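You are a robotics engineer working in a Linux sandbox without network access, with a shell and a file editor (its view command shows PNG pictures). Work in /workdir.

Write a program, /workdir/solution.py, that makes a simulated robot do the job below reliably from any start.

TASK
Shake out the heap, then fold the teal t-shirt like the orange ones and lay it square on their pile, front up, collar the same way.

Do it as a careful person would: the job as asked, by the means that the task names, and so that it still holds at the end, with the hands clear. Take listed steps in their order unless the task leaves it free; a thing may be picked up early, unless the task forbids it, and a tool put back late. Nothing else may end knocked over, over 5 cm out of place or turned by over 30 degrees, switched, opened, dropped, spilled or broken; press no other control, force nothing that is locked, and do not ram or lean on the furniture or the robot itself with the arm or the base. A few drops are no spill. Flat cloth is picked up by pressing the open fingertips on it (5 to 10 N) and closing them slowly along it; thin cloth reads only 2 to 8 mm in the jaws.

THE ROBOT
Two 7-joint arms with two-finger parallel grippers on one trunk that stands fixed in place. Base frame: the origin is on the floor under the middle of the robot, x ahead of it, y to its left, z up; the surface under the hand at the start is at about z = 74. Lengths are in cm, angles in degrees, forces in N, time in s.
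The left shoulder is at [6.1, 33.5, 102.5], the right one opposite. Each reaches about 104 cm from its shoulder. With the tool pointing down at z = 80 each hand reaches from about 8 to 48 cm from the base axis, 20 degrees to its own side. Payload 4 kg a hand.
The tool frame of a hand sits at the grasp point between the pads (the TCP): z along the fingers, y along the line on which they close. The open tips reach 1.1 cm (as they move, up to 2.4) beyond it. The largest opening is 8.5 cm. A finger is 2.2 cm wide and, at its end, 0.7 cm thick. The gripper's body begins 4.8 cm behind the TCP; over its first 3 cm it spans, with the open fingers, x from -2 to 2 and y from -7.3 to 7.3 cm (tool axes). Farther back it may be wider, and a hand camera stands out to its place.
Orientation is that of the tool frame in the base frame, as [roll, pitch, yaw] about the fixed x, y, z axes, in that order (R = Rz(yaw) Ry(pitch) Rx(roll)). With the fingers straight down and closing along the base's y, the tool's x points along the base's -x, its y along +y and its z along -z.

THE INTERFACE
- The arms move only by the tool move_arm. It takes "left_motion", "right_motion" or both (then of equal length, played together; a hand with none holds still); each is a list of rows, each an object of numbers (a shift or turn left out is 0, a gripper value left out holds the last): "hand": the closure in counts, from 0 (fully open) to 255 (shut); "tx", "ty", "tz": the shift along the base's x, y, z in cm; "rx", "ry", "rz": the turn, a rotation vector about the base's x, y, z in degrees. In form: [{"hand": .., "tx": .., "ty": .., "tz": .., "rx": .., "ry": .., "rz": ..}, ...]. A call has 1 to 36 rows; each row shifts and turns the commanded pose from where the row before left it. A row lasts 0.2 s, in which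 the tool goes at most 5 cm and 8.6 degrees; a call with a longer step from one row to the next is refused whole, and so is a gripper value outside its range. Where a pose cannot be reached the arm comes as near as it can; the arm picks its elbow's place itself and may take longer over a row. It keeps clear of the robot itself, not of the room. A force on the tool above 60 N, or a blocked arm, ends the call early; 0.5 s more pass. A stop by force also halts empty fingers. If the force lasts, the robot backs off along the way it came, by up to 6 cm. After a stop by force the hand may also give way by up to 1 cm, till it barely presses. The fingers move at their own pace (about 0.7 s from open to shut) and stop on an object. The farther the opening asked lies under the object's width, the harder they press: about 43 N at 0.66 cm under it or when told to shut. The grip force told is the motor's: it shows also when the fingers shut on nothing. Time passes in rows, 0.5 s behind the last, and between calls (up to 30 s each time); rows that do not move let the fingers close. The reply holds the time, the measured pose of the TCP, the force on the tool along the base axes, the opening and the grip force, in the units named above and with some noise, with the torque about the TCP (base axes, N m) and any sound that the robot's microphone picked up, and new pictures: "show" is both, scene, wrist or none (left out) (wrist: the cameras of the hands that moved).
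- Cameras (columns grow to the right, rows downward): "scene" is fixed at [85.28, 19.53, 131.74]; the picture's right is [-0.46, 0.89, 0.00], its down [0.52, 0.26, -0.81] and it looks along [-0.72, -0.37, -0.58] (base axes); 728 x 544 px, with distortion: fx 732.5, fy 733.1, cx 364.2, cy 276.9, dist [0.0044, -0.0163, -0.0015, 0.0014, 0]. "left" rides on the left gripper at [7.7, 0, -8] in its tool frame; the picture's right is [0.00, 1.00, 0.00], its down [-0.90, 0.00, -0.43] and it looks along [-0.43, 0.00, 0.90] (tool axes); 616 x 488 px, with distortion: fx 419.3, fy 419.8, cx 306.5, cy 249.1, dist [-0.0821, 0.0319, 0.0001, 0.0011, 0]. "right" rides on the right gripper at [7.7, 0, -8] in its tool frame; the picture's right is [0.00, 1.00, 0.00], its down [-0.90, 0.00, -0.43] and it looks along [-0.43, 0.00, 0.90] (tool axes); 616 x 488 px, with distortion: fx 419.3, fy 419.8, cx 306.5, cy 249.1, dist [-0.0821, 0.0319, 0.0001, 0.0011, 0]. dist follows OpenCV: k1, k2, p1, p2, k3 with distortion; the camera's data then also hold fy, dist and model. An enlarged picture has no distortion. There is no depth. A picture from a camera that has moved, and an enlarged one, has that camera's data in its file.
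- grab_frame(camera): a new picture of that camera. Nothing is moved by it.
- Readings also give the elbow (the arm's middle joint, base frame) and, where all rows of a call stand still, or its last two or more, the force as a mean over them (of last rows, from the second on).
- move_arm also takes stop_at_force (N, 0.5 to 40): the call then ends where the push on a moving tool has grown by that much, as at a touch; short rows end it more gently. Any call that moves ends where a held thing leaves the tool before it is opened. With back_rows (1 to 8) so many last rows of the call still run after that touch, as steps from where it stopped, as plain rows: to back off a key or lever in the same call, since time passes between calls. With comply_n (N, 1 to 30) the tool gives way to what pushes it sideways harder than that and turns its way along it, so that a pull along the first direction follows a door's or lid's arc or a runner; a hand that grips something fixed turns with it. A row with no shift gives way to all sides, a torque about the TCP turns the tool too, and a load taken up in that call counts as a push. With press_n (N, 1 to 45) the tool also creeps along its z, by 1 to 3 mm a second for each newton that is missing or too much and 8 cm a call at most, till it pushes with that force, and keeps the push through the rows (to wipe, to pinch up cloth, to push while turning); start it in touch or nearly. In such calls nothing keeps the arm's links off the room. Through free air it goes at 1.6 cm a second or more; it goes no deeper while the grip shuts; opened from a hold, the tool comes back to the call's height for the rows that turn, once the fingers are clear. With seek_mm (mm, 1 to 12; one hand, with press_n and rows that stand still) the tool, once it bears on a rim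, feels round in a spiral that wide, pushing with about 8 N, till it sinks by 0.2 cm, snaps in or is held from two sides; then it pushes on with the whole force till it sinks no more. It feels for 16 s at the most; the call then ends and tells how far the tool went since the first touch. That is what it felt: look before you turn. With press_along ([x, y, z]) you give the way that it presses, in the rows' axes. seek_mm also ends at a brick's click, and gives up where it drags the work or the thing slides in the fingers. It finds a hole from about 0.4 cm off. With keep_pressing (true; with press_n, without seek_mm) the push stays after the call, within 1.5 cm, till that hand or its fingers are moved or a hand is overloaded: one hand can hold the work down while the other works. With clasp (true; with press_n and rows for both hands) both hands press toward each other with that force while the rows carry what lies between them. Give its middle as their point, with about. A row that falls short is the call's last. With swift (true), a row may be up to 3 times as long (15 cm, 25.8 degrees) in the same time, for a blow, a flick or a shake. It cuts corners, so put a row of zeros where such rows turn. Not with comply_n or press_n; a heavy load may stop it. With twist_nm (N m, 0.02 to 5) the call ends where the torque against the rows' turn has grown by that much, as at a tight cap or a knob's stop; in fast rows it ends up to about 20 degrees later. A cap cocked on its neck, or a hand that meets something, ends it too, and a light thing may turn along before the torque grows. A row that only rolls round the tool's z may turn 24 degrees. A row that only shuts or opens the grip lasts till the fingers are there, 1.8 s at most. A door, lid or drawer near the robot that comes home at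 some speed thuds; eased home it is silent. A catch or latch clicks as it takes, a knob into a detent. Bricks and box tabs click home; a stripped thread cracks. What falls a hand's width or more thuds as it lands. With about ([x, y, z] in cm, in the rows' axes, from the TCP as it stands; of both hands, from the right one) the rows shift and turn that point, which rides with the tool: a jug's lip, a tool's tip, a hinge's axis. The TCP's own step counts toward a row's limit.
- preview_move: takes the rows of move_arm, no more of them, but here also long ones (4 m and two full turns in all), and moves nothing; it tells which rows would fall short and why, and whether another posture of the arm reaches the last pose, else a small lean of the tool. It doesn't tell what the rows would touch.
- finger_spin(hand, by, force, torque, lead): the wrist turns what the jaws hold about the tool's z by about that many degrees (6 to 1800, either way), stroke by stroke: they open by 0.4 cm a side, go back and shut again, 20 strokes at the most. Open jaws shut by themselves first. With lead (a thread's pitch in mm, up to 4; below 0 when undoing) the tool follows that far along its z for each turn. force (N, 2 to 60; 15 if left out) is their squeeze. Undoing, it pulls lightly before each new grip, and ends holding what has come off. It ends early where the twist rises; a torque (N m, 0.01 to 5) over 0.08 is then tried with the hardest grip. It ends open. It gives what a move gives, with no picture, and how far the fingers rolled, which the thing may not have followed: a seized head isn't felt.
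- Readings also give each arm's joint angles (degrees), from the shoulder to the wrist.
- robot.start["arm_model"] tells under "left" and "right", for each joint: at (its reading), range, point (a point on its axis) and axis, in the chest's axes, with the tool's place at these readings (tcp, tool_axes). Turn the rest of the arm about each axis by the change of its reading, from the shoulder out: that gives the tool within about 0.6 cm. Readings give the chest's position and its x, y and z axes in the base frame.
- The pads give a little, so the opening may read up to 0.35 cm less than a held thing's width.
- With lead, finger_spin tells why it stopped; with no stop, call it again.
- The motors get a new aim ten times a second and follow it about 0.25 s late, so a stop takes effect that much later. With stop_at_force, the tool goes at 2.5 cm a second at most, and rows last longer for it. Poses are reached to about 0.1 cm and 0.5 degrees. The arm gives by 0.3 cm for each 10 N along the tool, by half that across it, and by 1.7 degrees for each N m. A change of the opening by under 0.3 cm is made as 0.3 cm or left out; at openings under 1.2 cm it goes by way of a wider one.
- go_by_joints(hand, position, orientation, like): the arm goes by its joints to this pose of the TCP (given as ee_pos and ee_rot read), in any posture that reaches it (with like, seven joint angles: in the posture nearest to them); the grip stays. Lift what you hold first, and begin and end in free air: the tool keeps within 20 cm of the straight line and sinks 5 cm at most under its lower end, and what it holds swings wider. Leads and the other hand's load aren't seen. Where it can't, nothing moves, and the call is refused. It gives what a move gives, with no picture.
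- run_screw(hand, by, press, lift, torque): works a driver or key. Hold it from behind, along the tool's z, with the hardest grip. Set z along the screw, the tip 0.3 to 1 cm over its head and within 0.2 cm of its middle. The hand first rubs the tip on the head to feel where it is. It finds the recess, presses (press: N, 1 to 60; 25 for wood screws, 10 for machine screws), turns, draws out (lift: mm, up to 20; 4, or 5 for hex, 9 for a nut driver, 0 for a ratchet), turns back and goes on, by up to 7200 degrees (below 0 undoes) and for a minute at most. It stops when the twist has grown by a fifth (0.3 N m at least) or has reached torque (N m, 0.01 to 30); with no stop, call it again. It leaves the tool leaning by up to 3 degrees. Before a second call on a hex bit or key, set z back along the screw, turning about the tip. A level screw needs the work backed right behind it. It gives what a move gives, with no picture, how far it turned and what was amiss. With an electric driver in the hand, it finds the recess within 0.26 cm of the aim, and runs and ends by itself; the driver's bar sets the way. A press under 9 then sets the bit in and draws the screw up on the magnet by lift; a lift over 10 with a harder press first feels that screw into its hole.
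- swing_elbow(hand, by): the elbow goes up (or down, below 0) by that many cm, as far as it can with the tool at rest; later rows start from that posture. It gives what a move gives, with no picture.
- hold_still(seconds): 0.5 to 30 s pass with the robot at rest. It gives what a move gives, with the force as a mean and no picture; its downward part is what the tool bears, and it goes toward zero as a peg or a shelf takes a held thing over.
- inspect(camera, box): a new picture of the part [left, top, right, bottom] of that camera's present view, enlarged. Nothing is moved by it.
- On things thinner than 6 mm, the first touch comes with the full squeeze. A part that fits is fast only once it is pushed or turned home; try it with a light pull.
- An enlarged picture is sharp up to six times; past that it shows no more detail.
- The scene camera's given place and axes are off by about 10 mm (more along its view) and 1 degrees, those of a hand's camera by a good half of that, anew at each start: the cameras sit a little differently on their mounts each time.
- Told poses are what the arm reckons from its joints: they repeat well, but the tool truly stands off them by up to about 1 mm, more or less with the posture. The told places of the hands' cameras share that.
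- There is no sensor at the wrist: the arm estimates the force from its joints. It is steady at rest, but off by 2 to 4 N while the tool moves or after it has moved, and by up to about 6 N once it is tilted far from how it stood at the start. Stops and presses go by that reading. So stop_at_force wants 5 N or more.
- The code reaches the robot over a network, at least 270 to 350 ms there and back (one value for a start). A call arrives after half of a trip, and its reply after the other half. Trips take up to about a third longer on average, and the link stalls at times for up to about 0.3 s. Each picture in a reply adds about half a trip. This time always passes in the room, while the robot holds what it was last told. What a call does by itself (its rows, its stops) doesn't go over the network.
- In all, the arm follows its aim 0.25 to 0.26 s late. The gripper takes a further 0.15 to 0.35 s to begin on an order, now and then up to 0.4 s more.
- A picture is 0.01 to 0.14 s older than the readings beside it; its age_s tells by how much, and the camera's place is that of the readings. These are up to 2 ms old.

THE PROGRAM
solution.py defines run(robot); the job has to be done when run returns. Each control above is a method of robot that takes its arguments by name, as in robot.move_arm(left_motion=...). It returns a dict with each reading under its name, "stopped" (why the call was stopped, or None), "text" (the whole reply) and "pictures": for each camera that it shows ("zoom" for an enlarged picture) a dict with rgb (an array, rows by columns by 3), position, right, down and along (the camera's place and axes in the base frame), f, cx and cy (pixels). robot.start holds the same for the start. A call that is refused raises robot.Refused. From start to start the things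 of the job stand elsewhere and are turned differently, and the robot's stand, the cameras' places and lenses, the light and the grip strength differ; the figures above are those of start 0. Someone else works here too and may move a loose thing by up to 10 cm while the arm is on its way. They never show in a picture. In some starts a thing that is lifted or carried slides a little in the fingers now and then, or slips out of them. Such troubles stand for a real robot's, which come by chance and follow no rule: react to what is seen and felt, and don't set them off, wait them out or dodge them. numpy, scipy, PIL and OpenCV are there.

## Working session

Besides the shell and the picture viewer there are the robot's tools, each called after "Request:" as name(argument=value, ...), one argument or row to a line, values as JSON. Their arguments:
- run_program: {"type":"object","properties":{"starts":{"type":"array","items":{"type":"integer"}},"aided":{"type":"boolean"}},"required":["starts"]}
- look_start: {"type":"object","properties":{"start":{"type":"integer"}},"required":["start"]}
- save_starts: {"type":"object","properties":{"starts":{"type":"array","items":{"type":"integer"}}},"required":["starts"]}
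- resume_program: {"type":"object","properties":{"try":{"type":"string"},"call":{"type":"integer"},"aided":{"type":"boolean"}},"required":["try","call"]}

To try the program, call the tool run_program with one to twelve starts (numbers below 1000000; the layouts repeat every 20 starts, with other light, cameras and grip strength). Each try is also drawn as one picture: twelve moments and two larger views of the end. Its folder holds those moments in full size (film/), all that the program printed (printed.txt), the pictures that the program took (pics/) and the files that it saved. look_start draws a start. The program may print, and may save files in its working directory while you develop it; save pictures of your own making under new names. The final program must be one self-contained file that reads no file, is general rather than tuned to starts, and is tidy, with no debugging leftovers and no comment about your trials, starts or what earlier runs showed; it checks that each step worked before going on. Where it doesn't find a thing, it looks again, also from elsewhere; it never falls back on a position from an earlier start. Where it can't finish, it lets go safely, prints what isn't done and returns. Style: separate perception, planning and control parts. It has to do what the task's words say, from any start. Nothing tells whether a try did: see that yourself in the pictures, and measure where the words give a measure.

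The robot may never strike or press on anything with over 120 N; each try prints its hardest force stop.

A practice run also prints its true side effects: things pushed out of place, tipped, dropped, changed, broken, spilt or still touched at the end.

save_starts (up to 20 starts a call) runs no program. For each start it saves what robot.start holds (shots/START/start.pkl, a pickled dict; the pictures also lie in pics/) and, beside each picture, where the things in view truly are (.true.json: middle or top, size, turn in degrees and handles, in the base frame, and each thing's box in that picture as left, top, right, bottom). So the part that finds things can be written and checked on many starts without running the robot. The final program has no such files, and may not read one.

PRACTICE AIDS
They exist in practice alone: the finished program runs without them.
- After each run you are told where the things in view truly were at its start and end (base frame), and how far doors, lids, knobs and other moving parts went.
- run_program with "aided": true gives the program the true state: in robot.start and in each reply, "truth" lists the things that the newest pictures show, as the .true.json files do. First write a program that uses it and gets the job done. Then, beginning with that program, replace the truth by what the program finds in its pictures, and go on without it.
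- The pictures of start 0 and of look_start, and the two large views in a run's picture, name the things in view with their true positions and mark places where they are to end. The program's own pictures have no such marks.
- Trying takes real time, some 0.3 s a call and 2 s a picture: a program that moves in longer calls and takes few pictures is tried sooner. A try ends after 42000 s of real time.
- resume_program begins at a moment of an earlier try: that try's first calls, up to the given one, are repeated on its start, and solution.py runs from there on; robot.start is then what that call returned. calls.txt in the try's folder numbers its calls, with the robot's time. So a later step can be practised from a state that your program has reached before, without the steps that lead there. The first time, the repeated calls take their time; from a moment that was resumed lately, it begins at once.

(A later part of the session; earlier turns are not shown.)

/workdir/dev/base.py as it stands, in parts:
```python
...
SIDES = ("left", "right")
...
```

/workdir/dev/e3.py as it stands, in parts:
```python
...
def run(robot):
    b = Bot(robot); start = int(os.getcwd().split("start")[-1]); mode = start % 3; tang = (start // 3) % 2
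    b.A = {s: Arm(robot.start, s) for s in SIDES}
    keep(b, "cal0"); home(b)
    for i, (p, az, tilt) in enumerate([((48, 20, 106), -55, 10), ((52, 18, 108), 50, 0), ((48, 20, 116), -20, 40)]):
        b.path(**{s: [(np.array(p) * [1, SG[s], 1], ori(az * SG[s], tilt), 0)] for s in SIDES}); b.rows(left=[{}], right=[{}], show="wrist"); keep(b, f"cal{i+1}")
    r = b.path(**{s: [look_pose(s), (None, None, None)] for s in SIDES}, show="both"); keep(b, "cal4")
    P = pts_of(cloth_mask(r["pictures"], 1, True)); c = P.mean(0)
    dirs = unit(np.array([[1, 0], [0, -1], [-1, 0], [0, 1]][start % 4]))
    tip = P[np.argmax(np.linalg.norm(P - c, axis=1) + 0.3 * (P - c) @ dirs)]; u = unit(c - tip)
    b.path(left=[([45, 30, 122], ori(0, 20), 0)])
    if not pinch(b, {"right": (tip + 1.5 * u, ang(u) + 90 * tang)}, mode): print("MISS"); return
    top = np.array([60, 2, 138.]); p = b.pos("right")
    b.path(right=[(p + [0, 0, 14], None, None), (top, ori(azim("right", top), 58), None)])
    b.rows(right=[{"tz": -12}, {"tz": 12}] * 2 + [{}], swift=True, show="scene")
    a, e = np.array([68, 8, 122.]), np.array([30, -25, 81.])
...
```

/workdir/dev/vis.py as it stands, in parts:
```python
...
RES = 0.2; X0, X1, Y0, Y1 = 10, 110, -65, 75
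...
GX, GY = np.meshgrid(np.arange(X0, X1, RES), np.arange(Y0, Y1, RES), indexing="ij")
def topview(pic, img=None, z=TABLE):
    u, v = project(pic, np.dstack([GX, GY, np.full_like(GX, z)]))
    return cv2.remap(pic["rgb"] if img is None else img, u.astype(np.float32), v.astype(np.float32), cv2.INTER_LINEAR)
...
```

Request:
run_program(
  starts=[0,1,2,3,4,5,6,7,8,9,10,11],
  aided=true,
)

```text
start 0: the program ran to its end; ended at 158 s after 35 calls; force stops 0; side effects: none; picture: runs/004_start0/film.png
truly, at the start (base frame, cm): teal t-shirt middle [48.5, -6.3, 77.4], its own corners (two of the hem, then the upper outer ends) [[47.8, -10.7, 74.1], [45.8, -5.7, 74.2], [47.6, 5.3, 74.1], [54.3, -10.3, 74.1]], the middle of its top edge [48.6, -3.4, 79.7], 18% lying open; folded orange t-shirt middle [43.3, 32.3, 78.0], turned -98.0 degrees; folded orange t-shirt middle [43.9, 32.9, 75.9], turned -101.0 degrees; laundry board middle [43.8, 32.7, 74.4], turned -99.0 degrees; laundry tub middle [66.0, -35.8, 78.2], turned -74.0 degrees
truly, at the end (base frame, cm): teal t-shirt middle [45.9, -1.2, 74.6], its own corners (two of the hem, then the upper outer ends) [[31.4, -15.8, 77.4], [32.6, 12.5, 75.4], [53.6, 16.6, 74.1], [55.4, -12.7, 74.1]], the middle of its top edge [65.0, -1.4, 74.2], 78% lying open

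start 1: the program ran to its end; ended at 136 s after 35 calls; force stops 0; side effects: none; picture: runs/004_start1/film.png
truly, at the start (base frame, cm): teal t-shirt middle [43.5, 1.3, 77.4], its own corners (two of the hem, then the upper outer ends) [[44.2, 5.7, 74.1], [46.2, 0.7, 74.2], [44.5, -10.2, 74.1], [37.7, 5.3, 74.1]], the middle of its top edge [43.4, -1.6, 79.7], 19% lying open; folded orange t-shirt middle [36.2, 37.2, 78.0], turned -85.0 degrees; laundry tub middle [56.7, -35.9, 78.2], turned -88.0 degrees; folded orange t-shirt middle [36.7, 37.8, 75.9], turned -88.0 degrees; laundry board middle [36.7, 37.7, 74.4], turned -87.0 degrees
truly, at the end (base frame, cm): teal t-shirt middle [49.3, -2.4, 74.5], its own corners (two of the hem, then the upper outer ends) [[28.1, 12.7, 75.1], [27.6, -14.0, 75.3], [60.3, -18.1, 75.7], [60.1, 19.9, 74.1]], the middle of its top edge [68.5, -4.3, 74.2], 90% lying open

start 2: the program ran to its end; ended at 154 s after 35 calls; force stops 0; side effects: none; picture: runs/004_start2/film.png
truly, at the start (base frame, cm): teal t-shirt middle [53.8, -4.1, 77.2], its own corners (two of the hem, then the upper outer ends) [[45.9, -4.5, 74.1], [53.1, -3.7, 74.1], [58.7, -13.9, 74.1], [48.3, 3.6, 74.1]], the middle of its top edge [62.2, -6.3, 74.5], 21% lying open; folded orange t-shirt middle [51.0, 30.9, 78.0], turned -97.0 degrees; laundry tub middle [67.3, -38.4, 78.2], turned -91.0 degrees; folded orange t-shirt middle [51.6, 31.4, 75.9], turned -99.0 degrees; laundry board middle [51.5, 31.3, 74.4], turned -98.0 degrees
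truly, at the end (base frame, cm): teal t-shirt middle [45.4, 0.4, 74.1], its own corners (two of the hem, then the upper outer ends) [[26.2, -13.6, 72.0], [27.2, 13.7, 67.4], [52.4, 16.1, 74.1], [58.8, -21.4, 74.4]], the middle of its top edge [64.5, 2.8, 74.4], 84% lying open

start 3: the program ran to its end; ended at 164 s after 35 calls; force stops 0; side effects: none; picture: runs/004_start3/film.png
truly, at the start (base frame, cm): teal t-shirt middle [48.8, -4.1, 77.2], its own corners (two of the hem, then the upper outer ends) [[40.9, -4.5, 74.1], [48.1, -3.7, 74.1], [53.7, -13.9, 74.1], [43.3, 3.6, 74.1]], the middle of its top edge [57.2, -6.3, 74.5], 21% lying open; laundry tub middle [66.2, -37.6, 78.2], turned -68.0 degrees; folded orange t-shirt middle [41.2, 30.6, 78.0], turned -93.0 degrees; folded orange t-shirt middle [41.8, 31.2, 75.9], turned -96.0 degrees; laundry board middle [41.8, 31.0, 74.4], turned -95.0 degrees
truly, at the end (base frame, cm): teal t-shirt middle [40.0, -2.2, 74.6], its own corners (two of the hem, then the upper outer ends) [[57.1, -21.4, 74.2], [62.1, 9.9, 74.9], [30.2, 22.1, 76.9], [31.5, -23.4, 75.6]], the middle of its top edge [38.9, 0.2, 74.9], 71% lying open

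start 4: the program ran to its end; ended at 139 s after 35 calls; force stops 1, the hardest at 210 N; side effects: none; picture: runs/004_start4/film.png
truly, at the start (base frame, cm): teal t-shirt middle [48.5, -1.3, 77.4], its own corners (two of the hem, then the upper outer ends) [[47.8, -5.7, 74.1], [45.8, -0.7, 74.2], [47.5, 10.3, 74.1], [54.3, -5.2, 74.1]], the middle of its top edge [48.6, 1.6, 79.7], 18% lying open; folded orange t-shirt middle [45.9, 36.0, 78.0], turned -115.0 degrees; folded orange t-shirt middle [46.7, 36.3, 75.9], turned -117.0 degrees; laundry board middle [46.6, 36.2, 74.4], turned -116.0 degrees; laundry tub middle [65.4, -33.8, 78.2], turned -100.0 degrees
truly, at the end (base frame, cm): teal t-shirt middle [49.7, 18.7, 75.8], its own corners (two of the hem, then the upper outer ends) [[51.6, 18.1, 74.1], [59.8, 26.0, 74.8], [30.6, 23.1, 78.3], [65.3, 8.3, 74.6]], the middle of its top edge [44.1, 21.8, 77.2], 31% lying open

start 5: the program ran to its end; ended at 154 s after 35 calls; force stops 0; side effects: none; picture: runs/004_start5/film.png
truly, at the start (base frame, cm): teal t-shirt middle [43.2, -0.9, 77.2], its own corners (two of the hem, then the upper outer ends) [[51.1, -0.4, 74.1], [43.9, -1.3, 74.1], [38.3, 8.9, 74.1], [48.7, -8.6, 74.1]], the middle of its top edge [34.8, 1.3, 74.5], 21% lying open; laundry tub middle [62.4, -35.1, 78.2], turned -78.0 degrees; folded orange t-shirt middle [41.7, 37.3, 78.0], turned -71.0 degrees; folded orange t-shirt middle [42.0, 38.1, 75.9], turned -74.0 degrees; laundry board middle [42.1, 37.9, 74.4], turned -72.0 degrees
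truly, at the end (base frame, cm): teal t-shirt middle [40.4, -2.6, 74.7], its own corners (two of the hem, then the upper outer ends) [[57.6, -19.4, 74.2], [61.9, 10.8, 74.2], [31.4, 22.8, 75.9], [31.3, -23.6, 75.7]], the middle of its top edge [40.3, -1.3, 74.6], 70% lying open

start 6: the program ran to its end; ended at 147 s after 35 calls; force stops 1, the hardest at 60 N; side effects: none; picture: runs/004_start6/film.png
truly, at the start (base frame, cm): teal t-shirt middle [43.5, -8.7, 77.4], its own corners (two of the hem, then the upper outer ends) [[44.2, -4.3, 74.1], [46.2, -9.3, 74.2], [44.4, -20.3, 74.1], [37.7, -4.7, 74.1]], the middle of its top edge [43.4, -11.6, 79.7], 19% lying open; laundry tub middle [57.0, -45.3, 78.2], turned -80.0 degrees; folded orange t-shirt middle [35.9, 25.8, 78.0], turned -92.0 degrees; folded orange t-shirt middle [36.5, 26.4, 75.9], turned -95.0 degrees; laundry board middle [36.4, 26.3, 74.4], turned -94.0 degrees
truly, at the end (base frame, cm): teal t-shirt middle [40.4, -5.3, 74.7], its own corners (two of the hem, then the upper outer ends) [[58.2, 10.7, 74.2], [58.1, -19.8, 75.1], [36.0, -24.6, 75.9], [38.6, 16.6, 75.2]], the middle of its top edge [41.5, -7.8, 74.7], 63% lying open

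start 7: the program ran to its end; ended at 115 s after 29 calls; force stops 0; side effects: small tee is still touched; picture: runs/004_start7/film.png
truly, at the start (base frame, cm): teal t-shirt middle [43.8, 0.9, 77.2], its own corners (two of the hem, then the upper outer ends) [[35.9, 0.5, 74.1], [43.1, 1.3, 74.1], [48.7, -8.9, 74.1], [38.3, 8.6, 74.1]], the middle of its top edge [52.2, -1.3, 74.5], 21% lying open; folded orange t-shirt middle [36.0, 37.2, 78.0], turned -83.0 degrees; folded orange t-shirt middle [36.5, 37.9, 75.9], turned -85.0 degrees; laundry tub middle [61.2, -33.3, 78.2], turned -96.0 degrees; laundry board middle [36.5, 37.7, 74.4], turned -84.0 degrees
truly, at the end (base frame, cm): teal t-shirt middle [77.6, 22.0, 75.9], its own corners (two of the hem, then the upper outer ends) [[72.6, 25.8, 75.0], [76.2, 17.0, 74.5], [96.0, 21.8, 74.1], [86.4, 21.6, 74.1]], the middle of its top edge [84.7, 19.1, 75.0], 23% lying open
 [0.0, -1.2, 0.0] w 0.28 40.7 [10.9, 23.8, 2.0, 71.8, 0.9, 42.2, -0.7]
     right [74.26, -24.1, 115.0] [178.9, -42.8, 9.1] F [1.5, 0.4, 0.1] w 0.0 0.0 [4.5, 23.4, -4.5, 72.9, 3.2, 41.0, -0.9]
     truth {'name': 'teal t-shirt', 'centre': [75.8, 23.8, 86.9], 'corners': [[73.6, 15.1, 83.2], [85.0, 15.0, 84.7], [87.1, 31.0, 74.5], [67.6, 32.5, 75.7]], 'top_z': 114.9, 'own_corners': [[73.1, 28.7, 76.1], [78.6, 14.6, 79.7], [76.0, 21.9, 112.9], [87.3, 29.9, 74.3]], 'lies_open': 0.21, 'neck': [83.6, 16.1, 89.7]}
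#27 move_arm real=1743 t=106.8 stop=None
     left [46.96, 14.98, 125.98] [180.0, -25.0, -0.1] F [-0.1, -0.5, 0.4] w 8.53 0.1 [31.5, 4.5, -1.3, 67.7, 13.3, 86.5, -30.9]
     right [46.96, -14.97, 126.02] [179.8, -25.3, 0.2] F [0.2, 1.7, -0.4] w 8.53 0.1 [26.2, 4.6, -7.6, 67.7, 14.4, 86.4, -31.7]
     truth {'name': 'teal t-shirt', 'centre': [77.2, 22.4, 76.5], 'corners': [[68.1, 18.6, 75.3], [89.3, 17.9, 75.2], [94.8, 22.0, 74.8], [68.7, 31.3, 75.8]], 'top_z': 83.0, 'own_corners': [[72.6, 26.0, 75.1], [75.3, 14.3, 74.2], [93.3, 22.0, 74.1], [86.2, 21.4, 74.2]], 'lies_open': 0.23, 'neck': [84.0, 18.9, 75.4]}
oracle [np.float64(7.358939095306397), np.float64(1.299379990100861), np.float64(0.03760000000000001), np.float64(4.0151999523162845)] 1 2
#28 move_arm real=1757 t=111.4 stop=None
     left [92.1, 22.01, 77.37] [-149.9, -3.8, -91.0] F [-1.6, -1.2, 5.1] w 4.16 0.1 [4.0, 77.1, -14.8, 28.8, 17.7, 44.8, 77.2]
     right [75.87, 15.6, 77.22] [-155.2, -17.3, -21.9] F [0.0, 1.1, 4.1] w 4.2 0.5 [33.1, 73.1, -5.4, 37.2, 6.4, 40.0, -55.2]
     truth {'name': 'teal t-shirt', 'centre': [77.3, 22.3, 76.1], 'corners': [[65.4, 23.5, 76.0], [89.7, 17.6, 74.5], [95.2, 21.9, 75.2], [68.7, 31.3, 75.8]], 'top_z': 81.0, 'own_corners': [[72.6, 26.0, 75.1], [75.5, 14.6, 74.0], [94.0, 22.0, 74.1], [86.3, 21.4, 74.1]], 'lies_open': 0.23, 'neck': [84.1, 19.1, 75.0]}
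#29 move_arm real=1846 t=114.5 stop=None
     left [92.56, 21.98, 76.68] [-149.7, -3.7, -91.0] F [-2.4, -0.6, 5.8] w 0.0 26.5 [4.3, 78.8, -14.8, 26.1, 17.6, 45.5, 77.7]
     right [76.22, 16.14, 77.18] [-154.3, -17.3, -22.3] F [0.5, 2.9, 9.0] w 0.92 37.9 [33.2, 73.9, -5.5, 35.8, 6.1, 39.9, -55.2]
     truth {'name': 'teal t-shirt', 'centre': [77.6, 22.0, 75.9], 'corners': [[68.7, 17.0, 74.8], [95.1, 20.3, 75.1], [95.3, 23.8, 74.2], [68.2, 30.8, 75.1]], 'top_z': 80.9, 'own_corners': [[72.6, 25.8, 75.0], [76.2, 17.0, 74.5], [96.0, 21.8, 74.1], [86.4, 21.6, 74.1]], 'lies_open': 0.23, 'neck': [84.7, 19.1, 75.0]}
MISS

start 8: the program ran to its end; ended at 159 s after 35 calls; force stops 0; side effects: none; picture: runs/004_start8/film.png
truly, at the start (base frame, cm): teal t-shirt middle [48.2, -0.9, 77.2], its own corners (two of the hem, then the upper outer ends) [[56.1, -0.4, 74.1], [48.9, -1.3, 74.1], [43.3, 8.9, 74.1], [53.7, -8.6, 74.1]], the middle of its top edge [39.8, 1.3, 74.5], 21% lying open; folded orange t-shirt middle [47.0, 36.2, 78.0], turned -90.0 degrees; folded orange t-shirt middle [47.5, 36.8, 75.9], turned -93.0 degrees; laundry board middle [47.5, 36.7, 74.4], turned -91.0 degrees; laundry tub middle [61.4, -33.1, 78.2], turned -99.0 degrees
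truly, at the end (base frame, cm): teal t-shirt middle [44.9, 0.5, 74.5], its own corners (two of the hem, then the upper outer ends) [[24.2, 15.5, 76.0], [52.9, 18.5, 75.4], [60.8, -0.3, 74.5], [29.5, -17.8, 75.4]], the middle of its top edge [52.9, -15.0, 75.4], 83% lying open

start 9: the program ran to its end; ended at 162 s after 35 calls; force stops 0; side effects: none; picture: runs/004_start9/film.png
truly, at the start (base frame, cm): teal t-shirt middle [43.5, 1.3, 77.4], its own corners (two of the hem, then the upper outer ends) [[44.2, 5.7, 74.1], [46.2, 0.7, 74.2], [44.4, -10.3, 74.1], [37.7, 5.3, 74.1]], the middle of its top edge [43.4, -1.6, 79.7], 19% lying open; folded orange t-shirt middle [43.4, 36.6, 78.0], turned -83.0 degrees; folded orange t-shirt middle [43.9, 37.3, 75.9], turned -86.0 degrees; laundry board middle [43.9, 37.1, 74.4], turned -85.0 degrees; laundry tub middle [61.9, -32.2, 78.2], turned -91.0 degrees
truly, at the end (base frame, cm): teal t-shirt middle [41.6, -0.5, 74.6], its own corners (two of the hem, then the upper outer ends) [[62.4, 16.1, 74.2], [62.4, -15.9, 74.6], [31.6, -25.2, 74.5], [29.0, 21.2, 76.2]], the middle of its top edge [37.8, -1.6, 74.6], 77% lying open

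start 10: the program ran to its end; ended at 148 s after 35 calls; force stops 0; side effects: none; picture: runs/004_start10/film.png
truly, at the start (base frame, cm): teal t-shirt middle [43.5, -1.3, 77.4], its own corners (two of the hem, then the upper outer ends) [[42.8, -5.7, 74.1], [40.8, -0.7, 74.2], [42.5, 10.3, 74.1], [49.3, -5.2, 74.1]], the middle of its top edge [43.6, 1.6, 79.7], 18% lying open; folded orange t-shirt middle [38.4, 35.9, 78.0], turned -91.0 degrees; folded orange t-shirt middle [39.0, 36.5, 75.9], turned -93.0 degrees; laundry board middle [39.0, 36.4, 74.4], turned -92.0 degrees; laundry tub middle [58.5, -34.4, 78.2], turned -102.0 degrees
truly, at the end (base frame, cm): teal t-shirt middle [43.5, -3.1, 74.8], its own corners (two of the hem, then the upper outer ends) [[46.4, -20.9, 74.2], [31.9, -17.8, 76.7], [30.7, 15.4, 75.7], [66.8, -5.9, 74.1]], the middle of its top edge [50.3, 13.9, 74.3], 73% lying open

start 11: the program ran to its end; ended at 151 s after 35 calls; force stops 0; side effects: none; picture: runs/004_start11/film.png
truly, at the start (base frame, cm): teal t-shirt middle [43.5, -1.3, 77.4], its own corners (two of the hem, then the upper outer ends) [[42.8, -5.7, 74.1], [40.8, -0.7, 74.2], [42.5, 10.3, 74.1], [49.3, -5.2, 74.1]], the middle of its top edge [43.6, 1.6, 79.7], 18% lying open; folded orange t-shirt middle [37.7, 36.9, 78.0], turned -94.0 degrees; laundry tub middle [57.4, -32.9, 78.2], turned -110.0 degrees; folded orange t-shirt middle [38.3, 37.5, 75.9], turned -96.0 degrees; laundry board middle [38.3, 37.3, 74.4], turned -95.0 degrees
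truly, at the end (base frame, cm): teal t-shirt middle [41.4, -0.8, 74.6], its own corners (two of the hem, then the upper outer ends) [[62.6, 15.3, 74.2], [61.4, -16.6, 75.3], [30.2, -22.9, 75.3], [31.2, 23.1, 75.8]], the middle of its top edge [38.4, -1.2, 74.6], 73% lying open
```

```bash
cd /workdir; cat > dev/lib.py <<'E'
import glob, json
for f in ('base','kin','vis','common'): exec(open(f'/workdir/dev/{f}.py').read())
def L(f): return pickle.load(open(f,'rb'))
def natsort(fs):
    import re
    return sorted(fs,key=lambda f:[int(x) if x.isdigit() else x for x in re.split(r'(\d+)',f)])
def px(p): return (int(round((p[1]-Y0)/RES)),int(round((p[0]-X0)/RES)))
def grid(ims,cols,name='/workdir/dev/v.png'):
    while len(ims)%cols: ims.append(np.zeros_like(ims[0]))
    cv2.imwrite(name,np.vstack([np.hstack(ims[i:i+cols]) for i in range(0,len(ims),cols)])[:,:,::-1])
E
python3 - <<'E'
exec(open('dev/lib.py').read())
ims=[]
for s in range(12):
    fs=natsort(glob.glob(f'runs/004_start{s}/laid*.pkl'))
    for k in range(3):
        if k>=len(fs): ims.append(np.zeros_like(ims[0])); continue
        r=L(fs[k]); a=[topview(r['pictures'][x]) for x in SIDES]
        im=np.where((GY>0)[...,None]&(a[0].max(2,keepdims=True)>70)|(a[1].max(2,keepdims=True)<=70),a[0],a[1]).copy()
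        t=[t for t in r['truth'] if 'teal' in t['name']][0]
        for c,col in zip(t['own_corners']+[t['neck']],[(255,0,0),(255,0,0),(0,0,255),(0,0,255),(255,0,255)]): cv2.circle(im,px(c),3,col,-1)
        im=im[50:350,170:480].copy(); cv2.putText(im,f"{s} {t['lies_open']}",(3,14),0,0.5,(255,0,0),1); ims.append(im)
grid(ims,6)
E
for s in 0 1 2 3 4 5 6 7 8 9 10 11; do echo $s $(grep '^#' runs/004_start$s/printed.txt | tail -1) $(grep span runs/004_start$s/printed.txt); done; grep '^#' runs/004_start1/printed.txt | tr '\n' ';' | sed 's/ move_arm//g; s/ stop=None//g'
```

```text
0 #35 hold_still real=2502 t=157.3 stop=None span 37.85020607605723
1 #35 hold_still real=1868 t=136.3 stop=None span 44.690636603208056
2 #35 hold_still real=2092 t=154.3 stop=None span 41.7785219939624
3 #35 hold_still real=2484 t=164.3 stop=None span 40.2036428697699
4 #35 hold_still real=2169 t=139.2 stop=None span 29.673708901989315
5 #35 hold_still real=2461 t=154.3 stop=None span 39.274247287503805
6 #35 hold_still real=2383 t=147.3 stop=None span 33.072647308614414
7 #29 move_arm real=1846 t=114.5 stop=None span 26.56664450019987
8 #35 hold_still real=2413 t=159.0 stop=None span 37.86809342969355
9 #35 hold_still real=2542 t=161.8 stop=None span 42.47056510102025
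10 #35 hold_still real=2530 t=147.6 stop=None span 25.476416545503415
11 #35 hold_still real=2306 t=151.2 stop=None span 37.98950512970655
#1 go_by_joints real=7 t=8.3;#2 go_by_joints real=15 t=17.6;#3 real=18 t=20.0;#4 real=20 t=21.0;#5 real=23 t=24.8;#6 real=26 t=25.8;#7 real=29 t=29.3;#8 real=31 t=30.3;#9 real=36 t=32.5;#10 real=38 t=35.0;#11 real=52 t=38.0;#12 real=127 t=40.4;#13 real=230 t=44.3;#14 real=314 t=47.5;#15 real=461 t=53.7;#16 real=574 t=58.2;#17 real=636 t=60.6;#18 real=736 t=65.2;#19 real=821 t=68.7;#20 real=964 t=73.8;#21 real=1025 t=79.0;#22 real=1040 t=82.9;#23 real=1228 t=89.0;#24 real=1333 t=93.8;#25 real=1403 t=97.3;#26 real=1507 t=102.2;#27 real=1585 t=107.5;#28 real=1593 t=111.1;#29 real=1632 t=113.4;#30 real=1688 t=117.0;#31 real=1733 t=120.0;#32 real=1803 t=124.8;#33 real=1863 t=130.1;#34 hold_still real=1866 t=133.5;#35 hold_still real=1868 t=136.3;
```

View /workdir/dev/v.png

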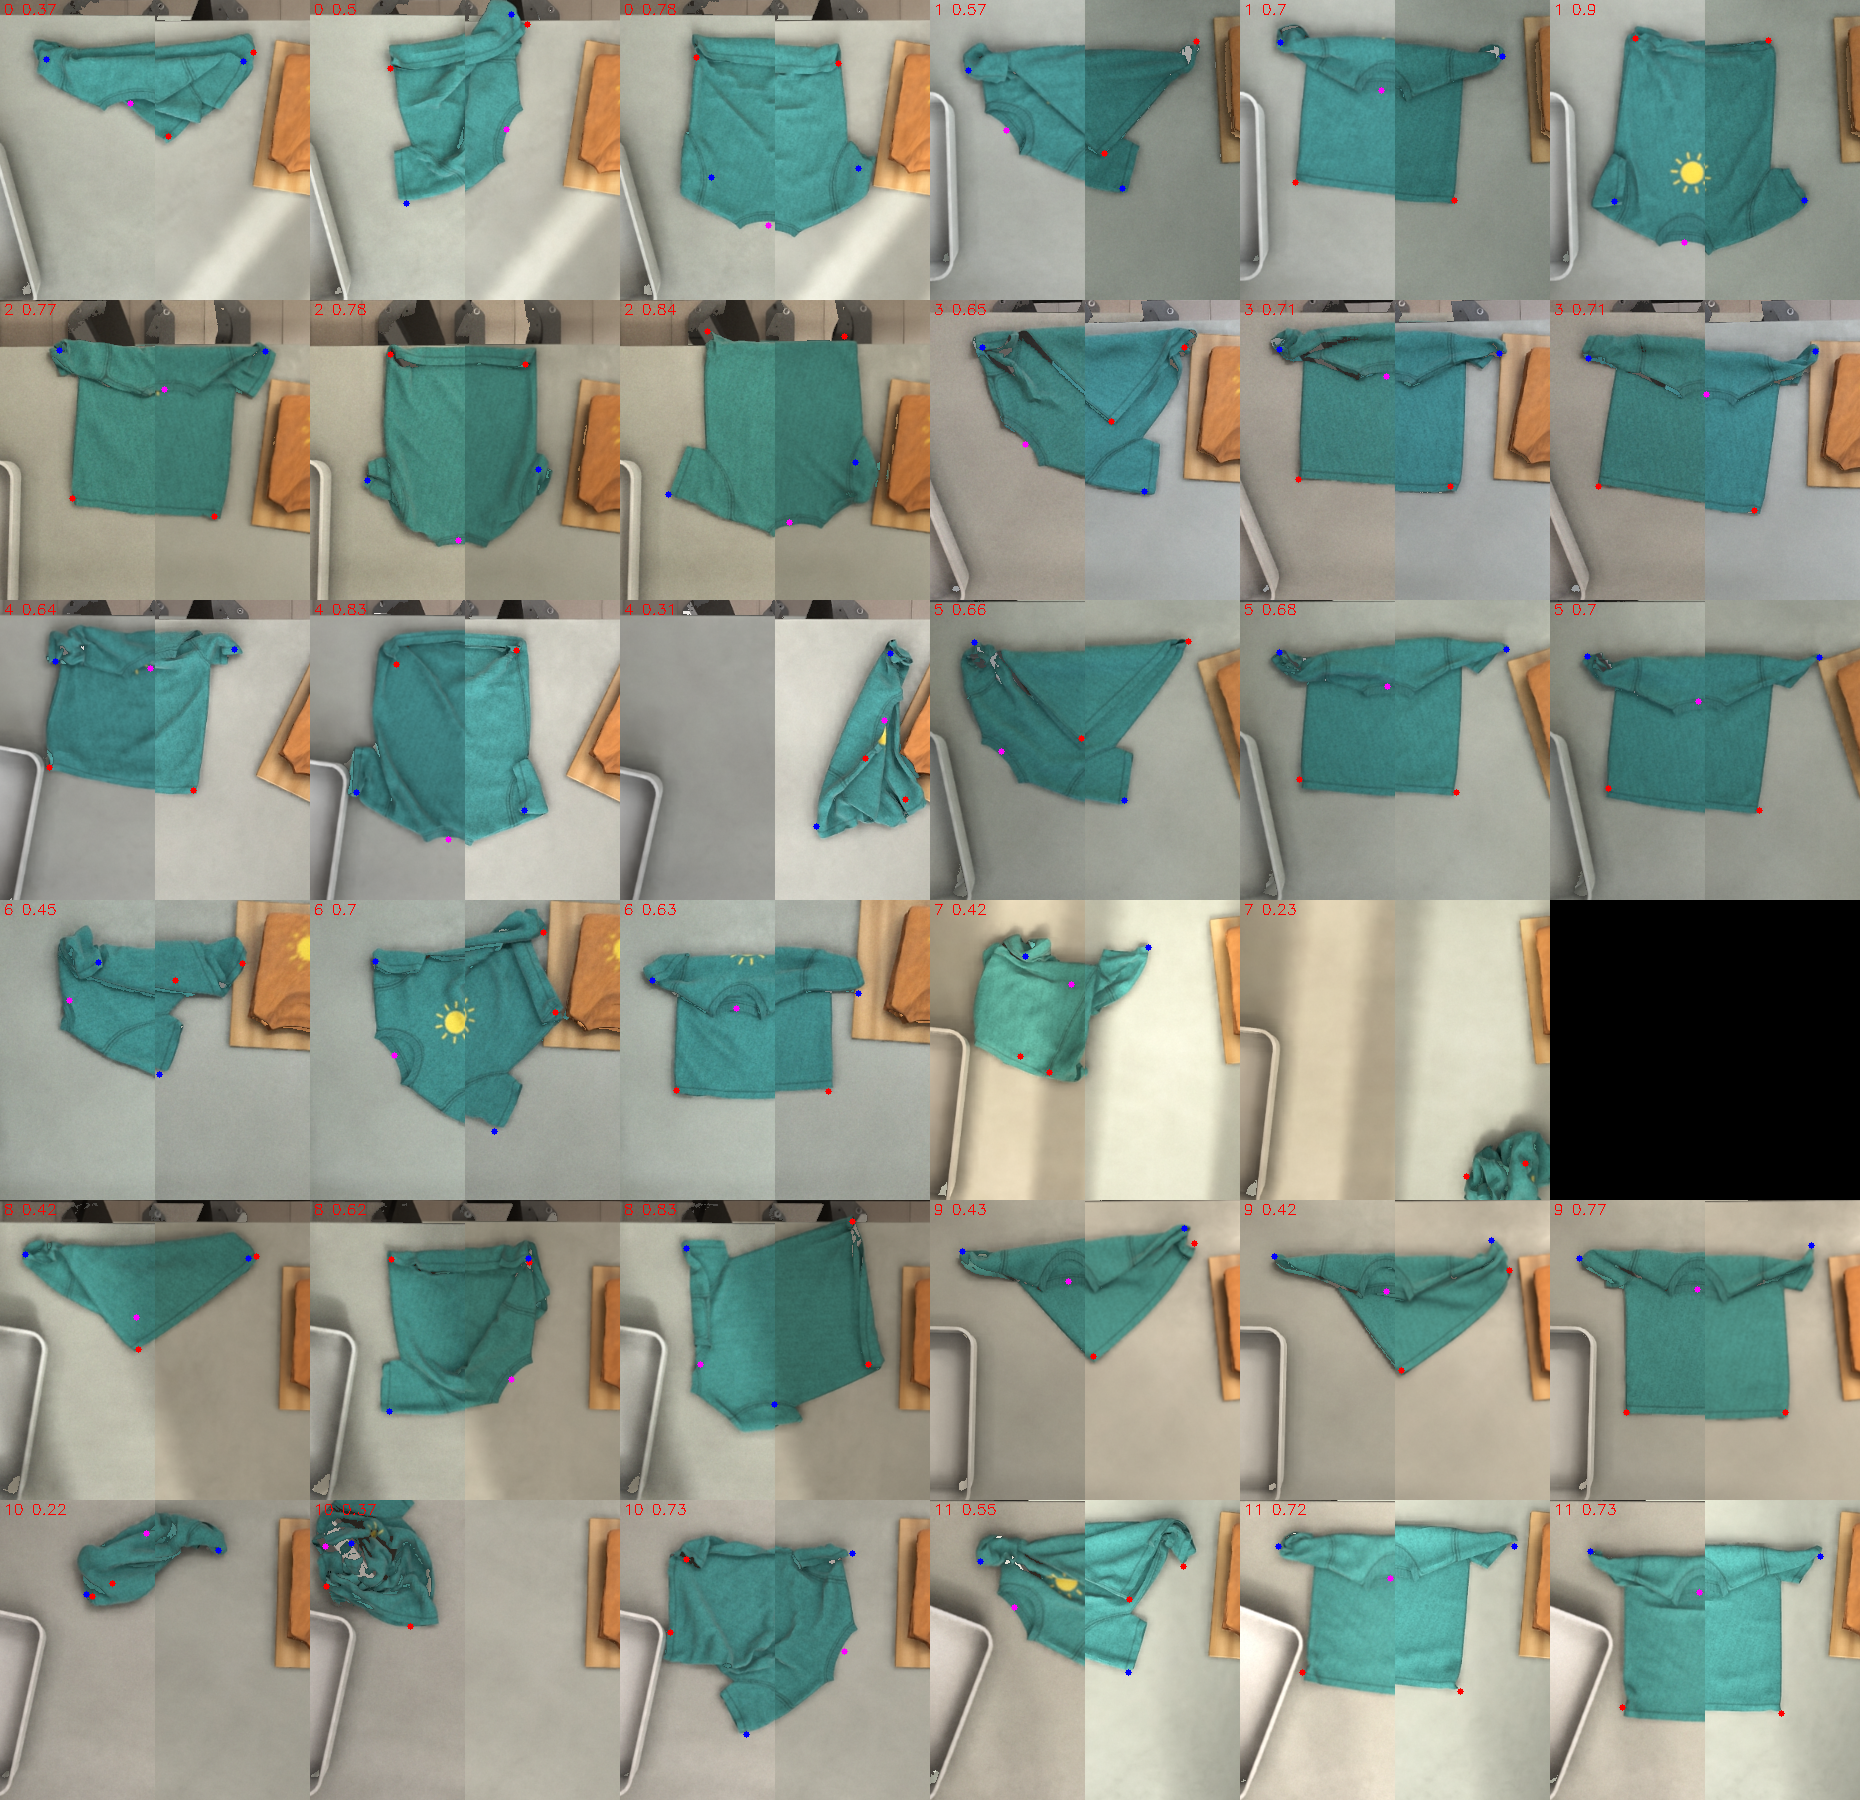

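```bash
cd /workdir; for s in 4 6; do grep -A2 '^#.*stop=[^N]' runs/004_start$s/printed.txt | cut -c1-200; done; for s in 0 1 2 3 4 5 6 7 8 9 10 11; do echo -n "s$s mode $((s%3)) tang $((s/3%2)): "; python3 - <<E
import re
t=open('runs/004_start$s/printed.txt').read()
bl=re.findall(r'#(\d+) \w+ real=(\d+) t=([\d.]+).*\n +left \[(.*?)\].* w ([\d.]+) ([\d.]+).*\n +right \[(.*?)\].* w ([\d.]+) ([\d.]+)',t)
for n in (12,17,23,29):
    a,b=bl[n-2],bl[n-1]; c=bl[min(n+1,len(bl)-1)]
    print(f"dt {float(b[2])-float(a[2]):.1f} L{b[4]}/{c[4]}({c[5]}) R{b[7]}/{c[7]}({c[8]})",end=' | ')
print()
E
done; python3 - <<'E'
exec(open('dev/lib.py').read())
ims=[]
for s in (0,1,2,3):
    fs=natsort(glob.glob(f'runs/004_start{s}/pics/*_left.png'))
    for f in fs[-4:-1]+[fs[-8]]:
        a=cv2.imread(f)[:,:,::-1]; a=cv2.resize(a,(440,348),interpolation=cv2.INTER_AREA); cv2.putText(a,f[5:],(3,14),0,0.5,(255,0,0),1); ims.append(a)
grid(ims,4)
E
```

```text
#30 move_arm real=1939 t=120.3 stop=stopped in row 3 (right hand): the held thing left the tool; the commanded pose is now the measured one
     left [60.87, 11.1, 83.12] [-179.8, 0.0, 27.5] F [-0.6, 0.8, 0.4] w 0.33 37.1 [16.3, 50.2, -11.0, 70.3, 9.8, 60.6, -55.7]
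     right [57.82, -20.81, 87.4] [179.7, -0.2, -57.0] F [0.1, 0.5, 0.6] w 3.52 7.8 [10.8, 39.6, -4.2, 82.5, 3.5, 58.3, -72.9]
--
#31 move_arm real=1968 t=122.0 stop=stopped in row 2 (right hand): the force on the tool passed its limit at 210 N (the readings are from after the stop); the commanded pose is now the measured one
     left [61.0, 10.96, 76.93] [-179.7, 0.0, 27.5] F [-1.6, 1.3, 4.4] w 0.33 36.5 [16.9, 55.3, -9.8, 72.2, 10.3, 53.6, -56.2]
     right [58.9, -20.18, 82.48] [-179.3, -1.1, -56.7] F [-0.7, -0.6, -2.9] w 4.25 9.5 [12.1, 44.1, -3.1, 84.1, 3.8, 51.0, -73.4]
#32 move_arm real=2321 t=135.6 stop=stopped in row 20 (left hand): the force on the tool passed its limit at 60 N (the readings are from after the stop); the commanded pose is now the measured one
     left [34.26, 20.27, 80.94] [-179.9, -3.5, -10.2] F [0.0, -4.5, 2.1] w 0.35 19.7 [22.4, 24.3, -3.3, 133.3, 7.2, 19.2, -21.9]
     right [33.91, -22.59, 79.79] [-179.9, -2.8, 10.0] F [-0.5, 5.3, 0.2] w 0.55 18.9 [28.8, 25.6, 10.5, 135.9, -14.6, 16.7, 4.5]
s0 mode 0 tang 0: dt 3.4 L8.51/8.51(0.0) R0.38/0.35(42.3) | dt 12.6 L0.64/0.45(42.7) R0.35/0.35(42.8) | dt 9.2 L0.64/0.45(42.3) R0.29/0.32(42.4) | dt 4.0 L0.35/0.35(43.3) R0.32/0.29(42.7) | 
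s1 mode 1 tang 0: dt 2.4 L8.53/8.53(0.0) R0.35/0.35(41.8) | dt 2.4 L0.28/0.28(41.7) R0.33/0.33(41.7) | dt 6.1 L0.28/0.28(41.6) R0.55/0.53(8.5) | dt 2.3 L0.2/0.2(39.5) R0.28/0.28(41.7) | 
s2 mode 2 tang 0: dt 11.0 L8.51/8.51(0.1) R0.35/0.32(8.0) | dt 7.0 L0.32/0.13(38.0) R0.32/0.32(7.2) | dt 7.2 L0.32/0.32(13.3) R0.35/0.35(37.7) | dt 3.6 L0.45/0.4(37.2) R0.45/0.4(37.7) | 
s3 mode 0 tang 1: dt 8.0 L8.51/8.51(0.1) R0.53/0.33(28.6) | dt 9.0 L0.73/0.4(28.9) R0.33/0.33(29.4) | dt 8.2 L0.35/0.35(27.1) R0.73/0.4(28.9) | dt 13.2 L0.35/0.35(20.1) R0.73/0.48(28.2) | 
s4 mode 1 tang 1: dt 6.0 L8.53/8.53(0.1) R0.75/0.68(16.1) | dt 6.0 L0.47/0.45(11.4) R0.68/0.68(15.4) | dt 6.0 L0.2/0.2(34.4) R0.45/0.4(8.9) | dt 6.0 L0.33/0.33(36.5) R3.52/4.25(9.5) | 
s5 mode 2 tang 1: dt 3.0 L8.53/8.53(0.1) R0.36/0.31(33.4) | dt 11.0 L0.31/0.31(6.9) R0.31/0.31(33.9) | dt 7.6 L0.39/0.39(34.1) R0.68/0.68(25.6) | dt 7.6 L0.36/0.36(33.6) R0.52/0.52(20.3) | 
s6 mode 0 tang 0: dt 3.9 L8.53/8.53(0.2) R0.65/0.55(15.0) | dt 3.7 L0.35/0.33(16.9) R0.53/0.53(13.7) | dt 9.1 L0.85/0.45(17.6) R0.68/0.33(19.5) | dt 9.0 L0.68/0.35(19.9) R0.88/0.55(18.5) | 
s7 mode 1 tang 0: dt 3.1 L8.53/8.53(0.0) R0.36/0.36(41.1) | dt 6.0 L0.36/0.32(7.4) R0.36/0.36(40.8) | dt 2.5 L0.28/0.28(40.9) R0.84/0.69(35.3) | dt 3.1 L0.0/0.0(26.5) R0.92/0.92(37.9) | 
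s8 mode 2 tang 0: dt 3.4 L8.53/8.53(0.1) R0.36/0.36(40.2) | dt 11.0 L0.44/0.44(9.4) R0.36/0.36(39.4) | dt 7.4 L0.44/0.39(39.5) R0.31/0.31(10.7) | dt 11.0 L0.36/0.36(6.4) R0.36/0.36(7.4) | 
s9 mode 0 tang 1: dt 8.2 L8.52/8.52(0.1) R0.76/0.72(5.5) | dt 9.5 L0.64/0.68(4.5) R0.72/0.72(5.9) | dt 9.0 L0.8/0.76(7.7) R0.4/0.4(32.0) | dt 9.9 L0.76/0.4(32.3) R0.36/0.32(31.7) | 
s10 mode 1 tang 1: dt 2.7 L8.53/8.53(0.1) R0.8/0.71(18.0) | dt 6.0 L0.76/0.71(16.9) R0.71/0.71(17.6) | dt 6.0 L0.84/0.97(34.0) R0.6/0.28(33.6) | dt 6.0 L0.32/0.32(33.5) R0.48/0.32(33.9) | 
s11 mode 2 tang 1: dt 2.9 L8.52/8.52(0.1) R0.63/0.6(24.6) | dt 7.5 L0.6/0.6(18.0) R0.57/0.57(23.9) | dt 6.9 L0.36/0.39(12.2) R0.39/0.39(37.4) | dt 7.5 L0.36/0.36(36.6) R0.45/0.39(37.1) | 
```

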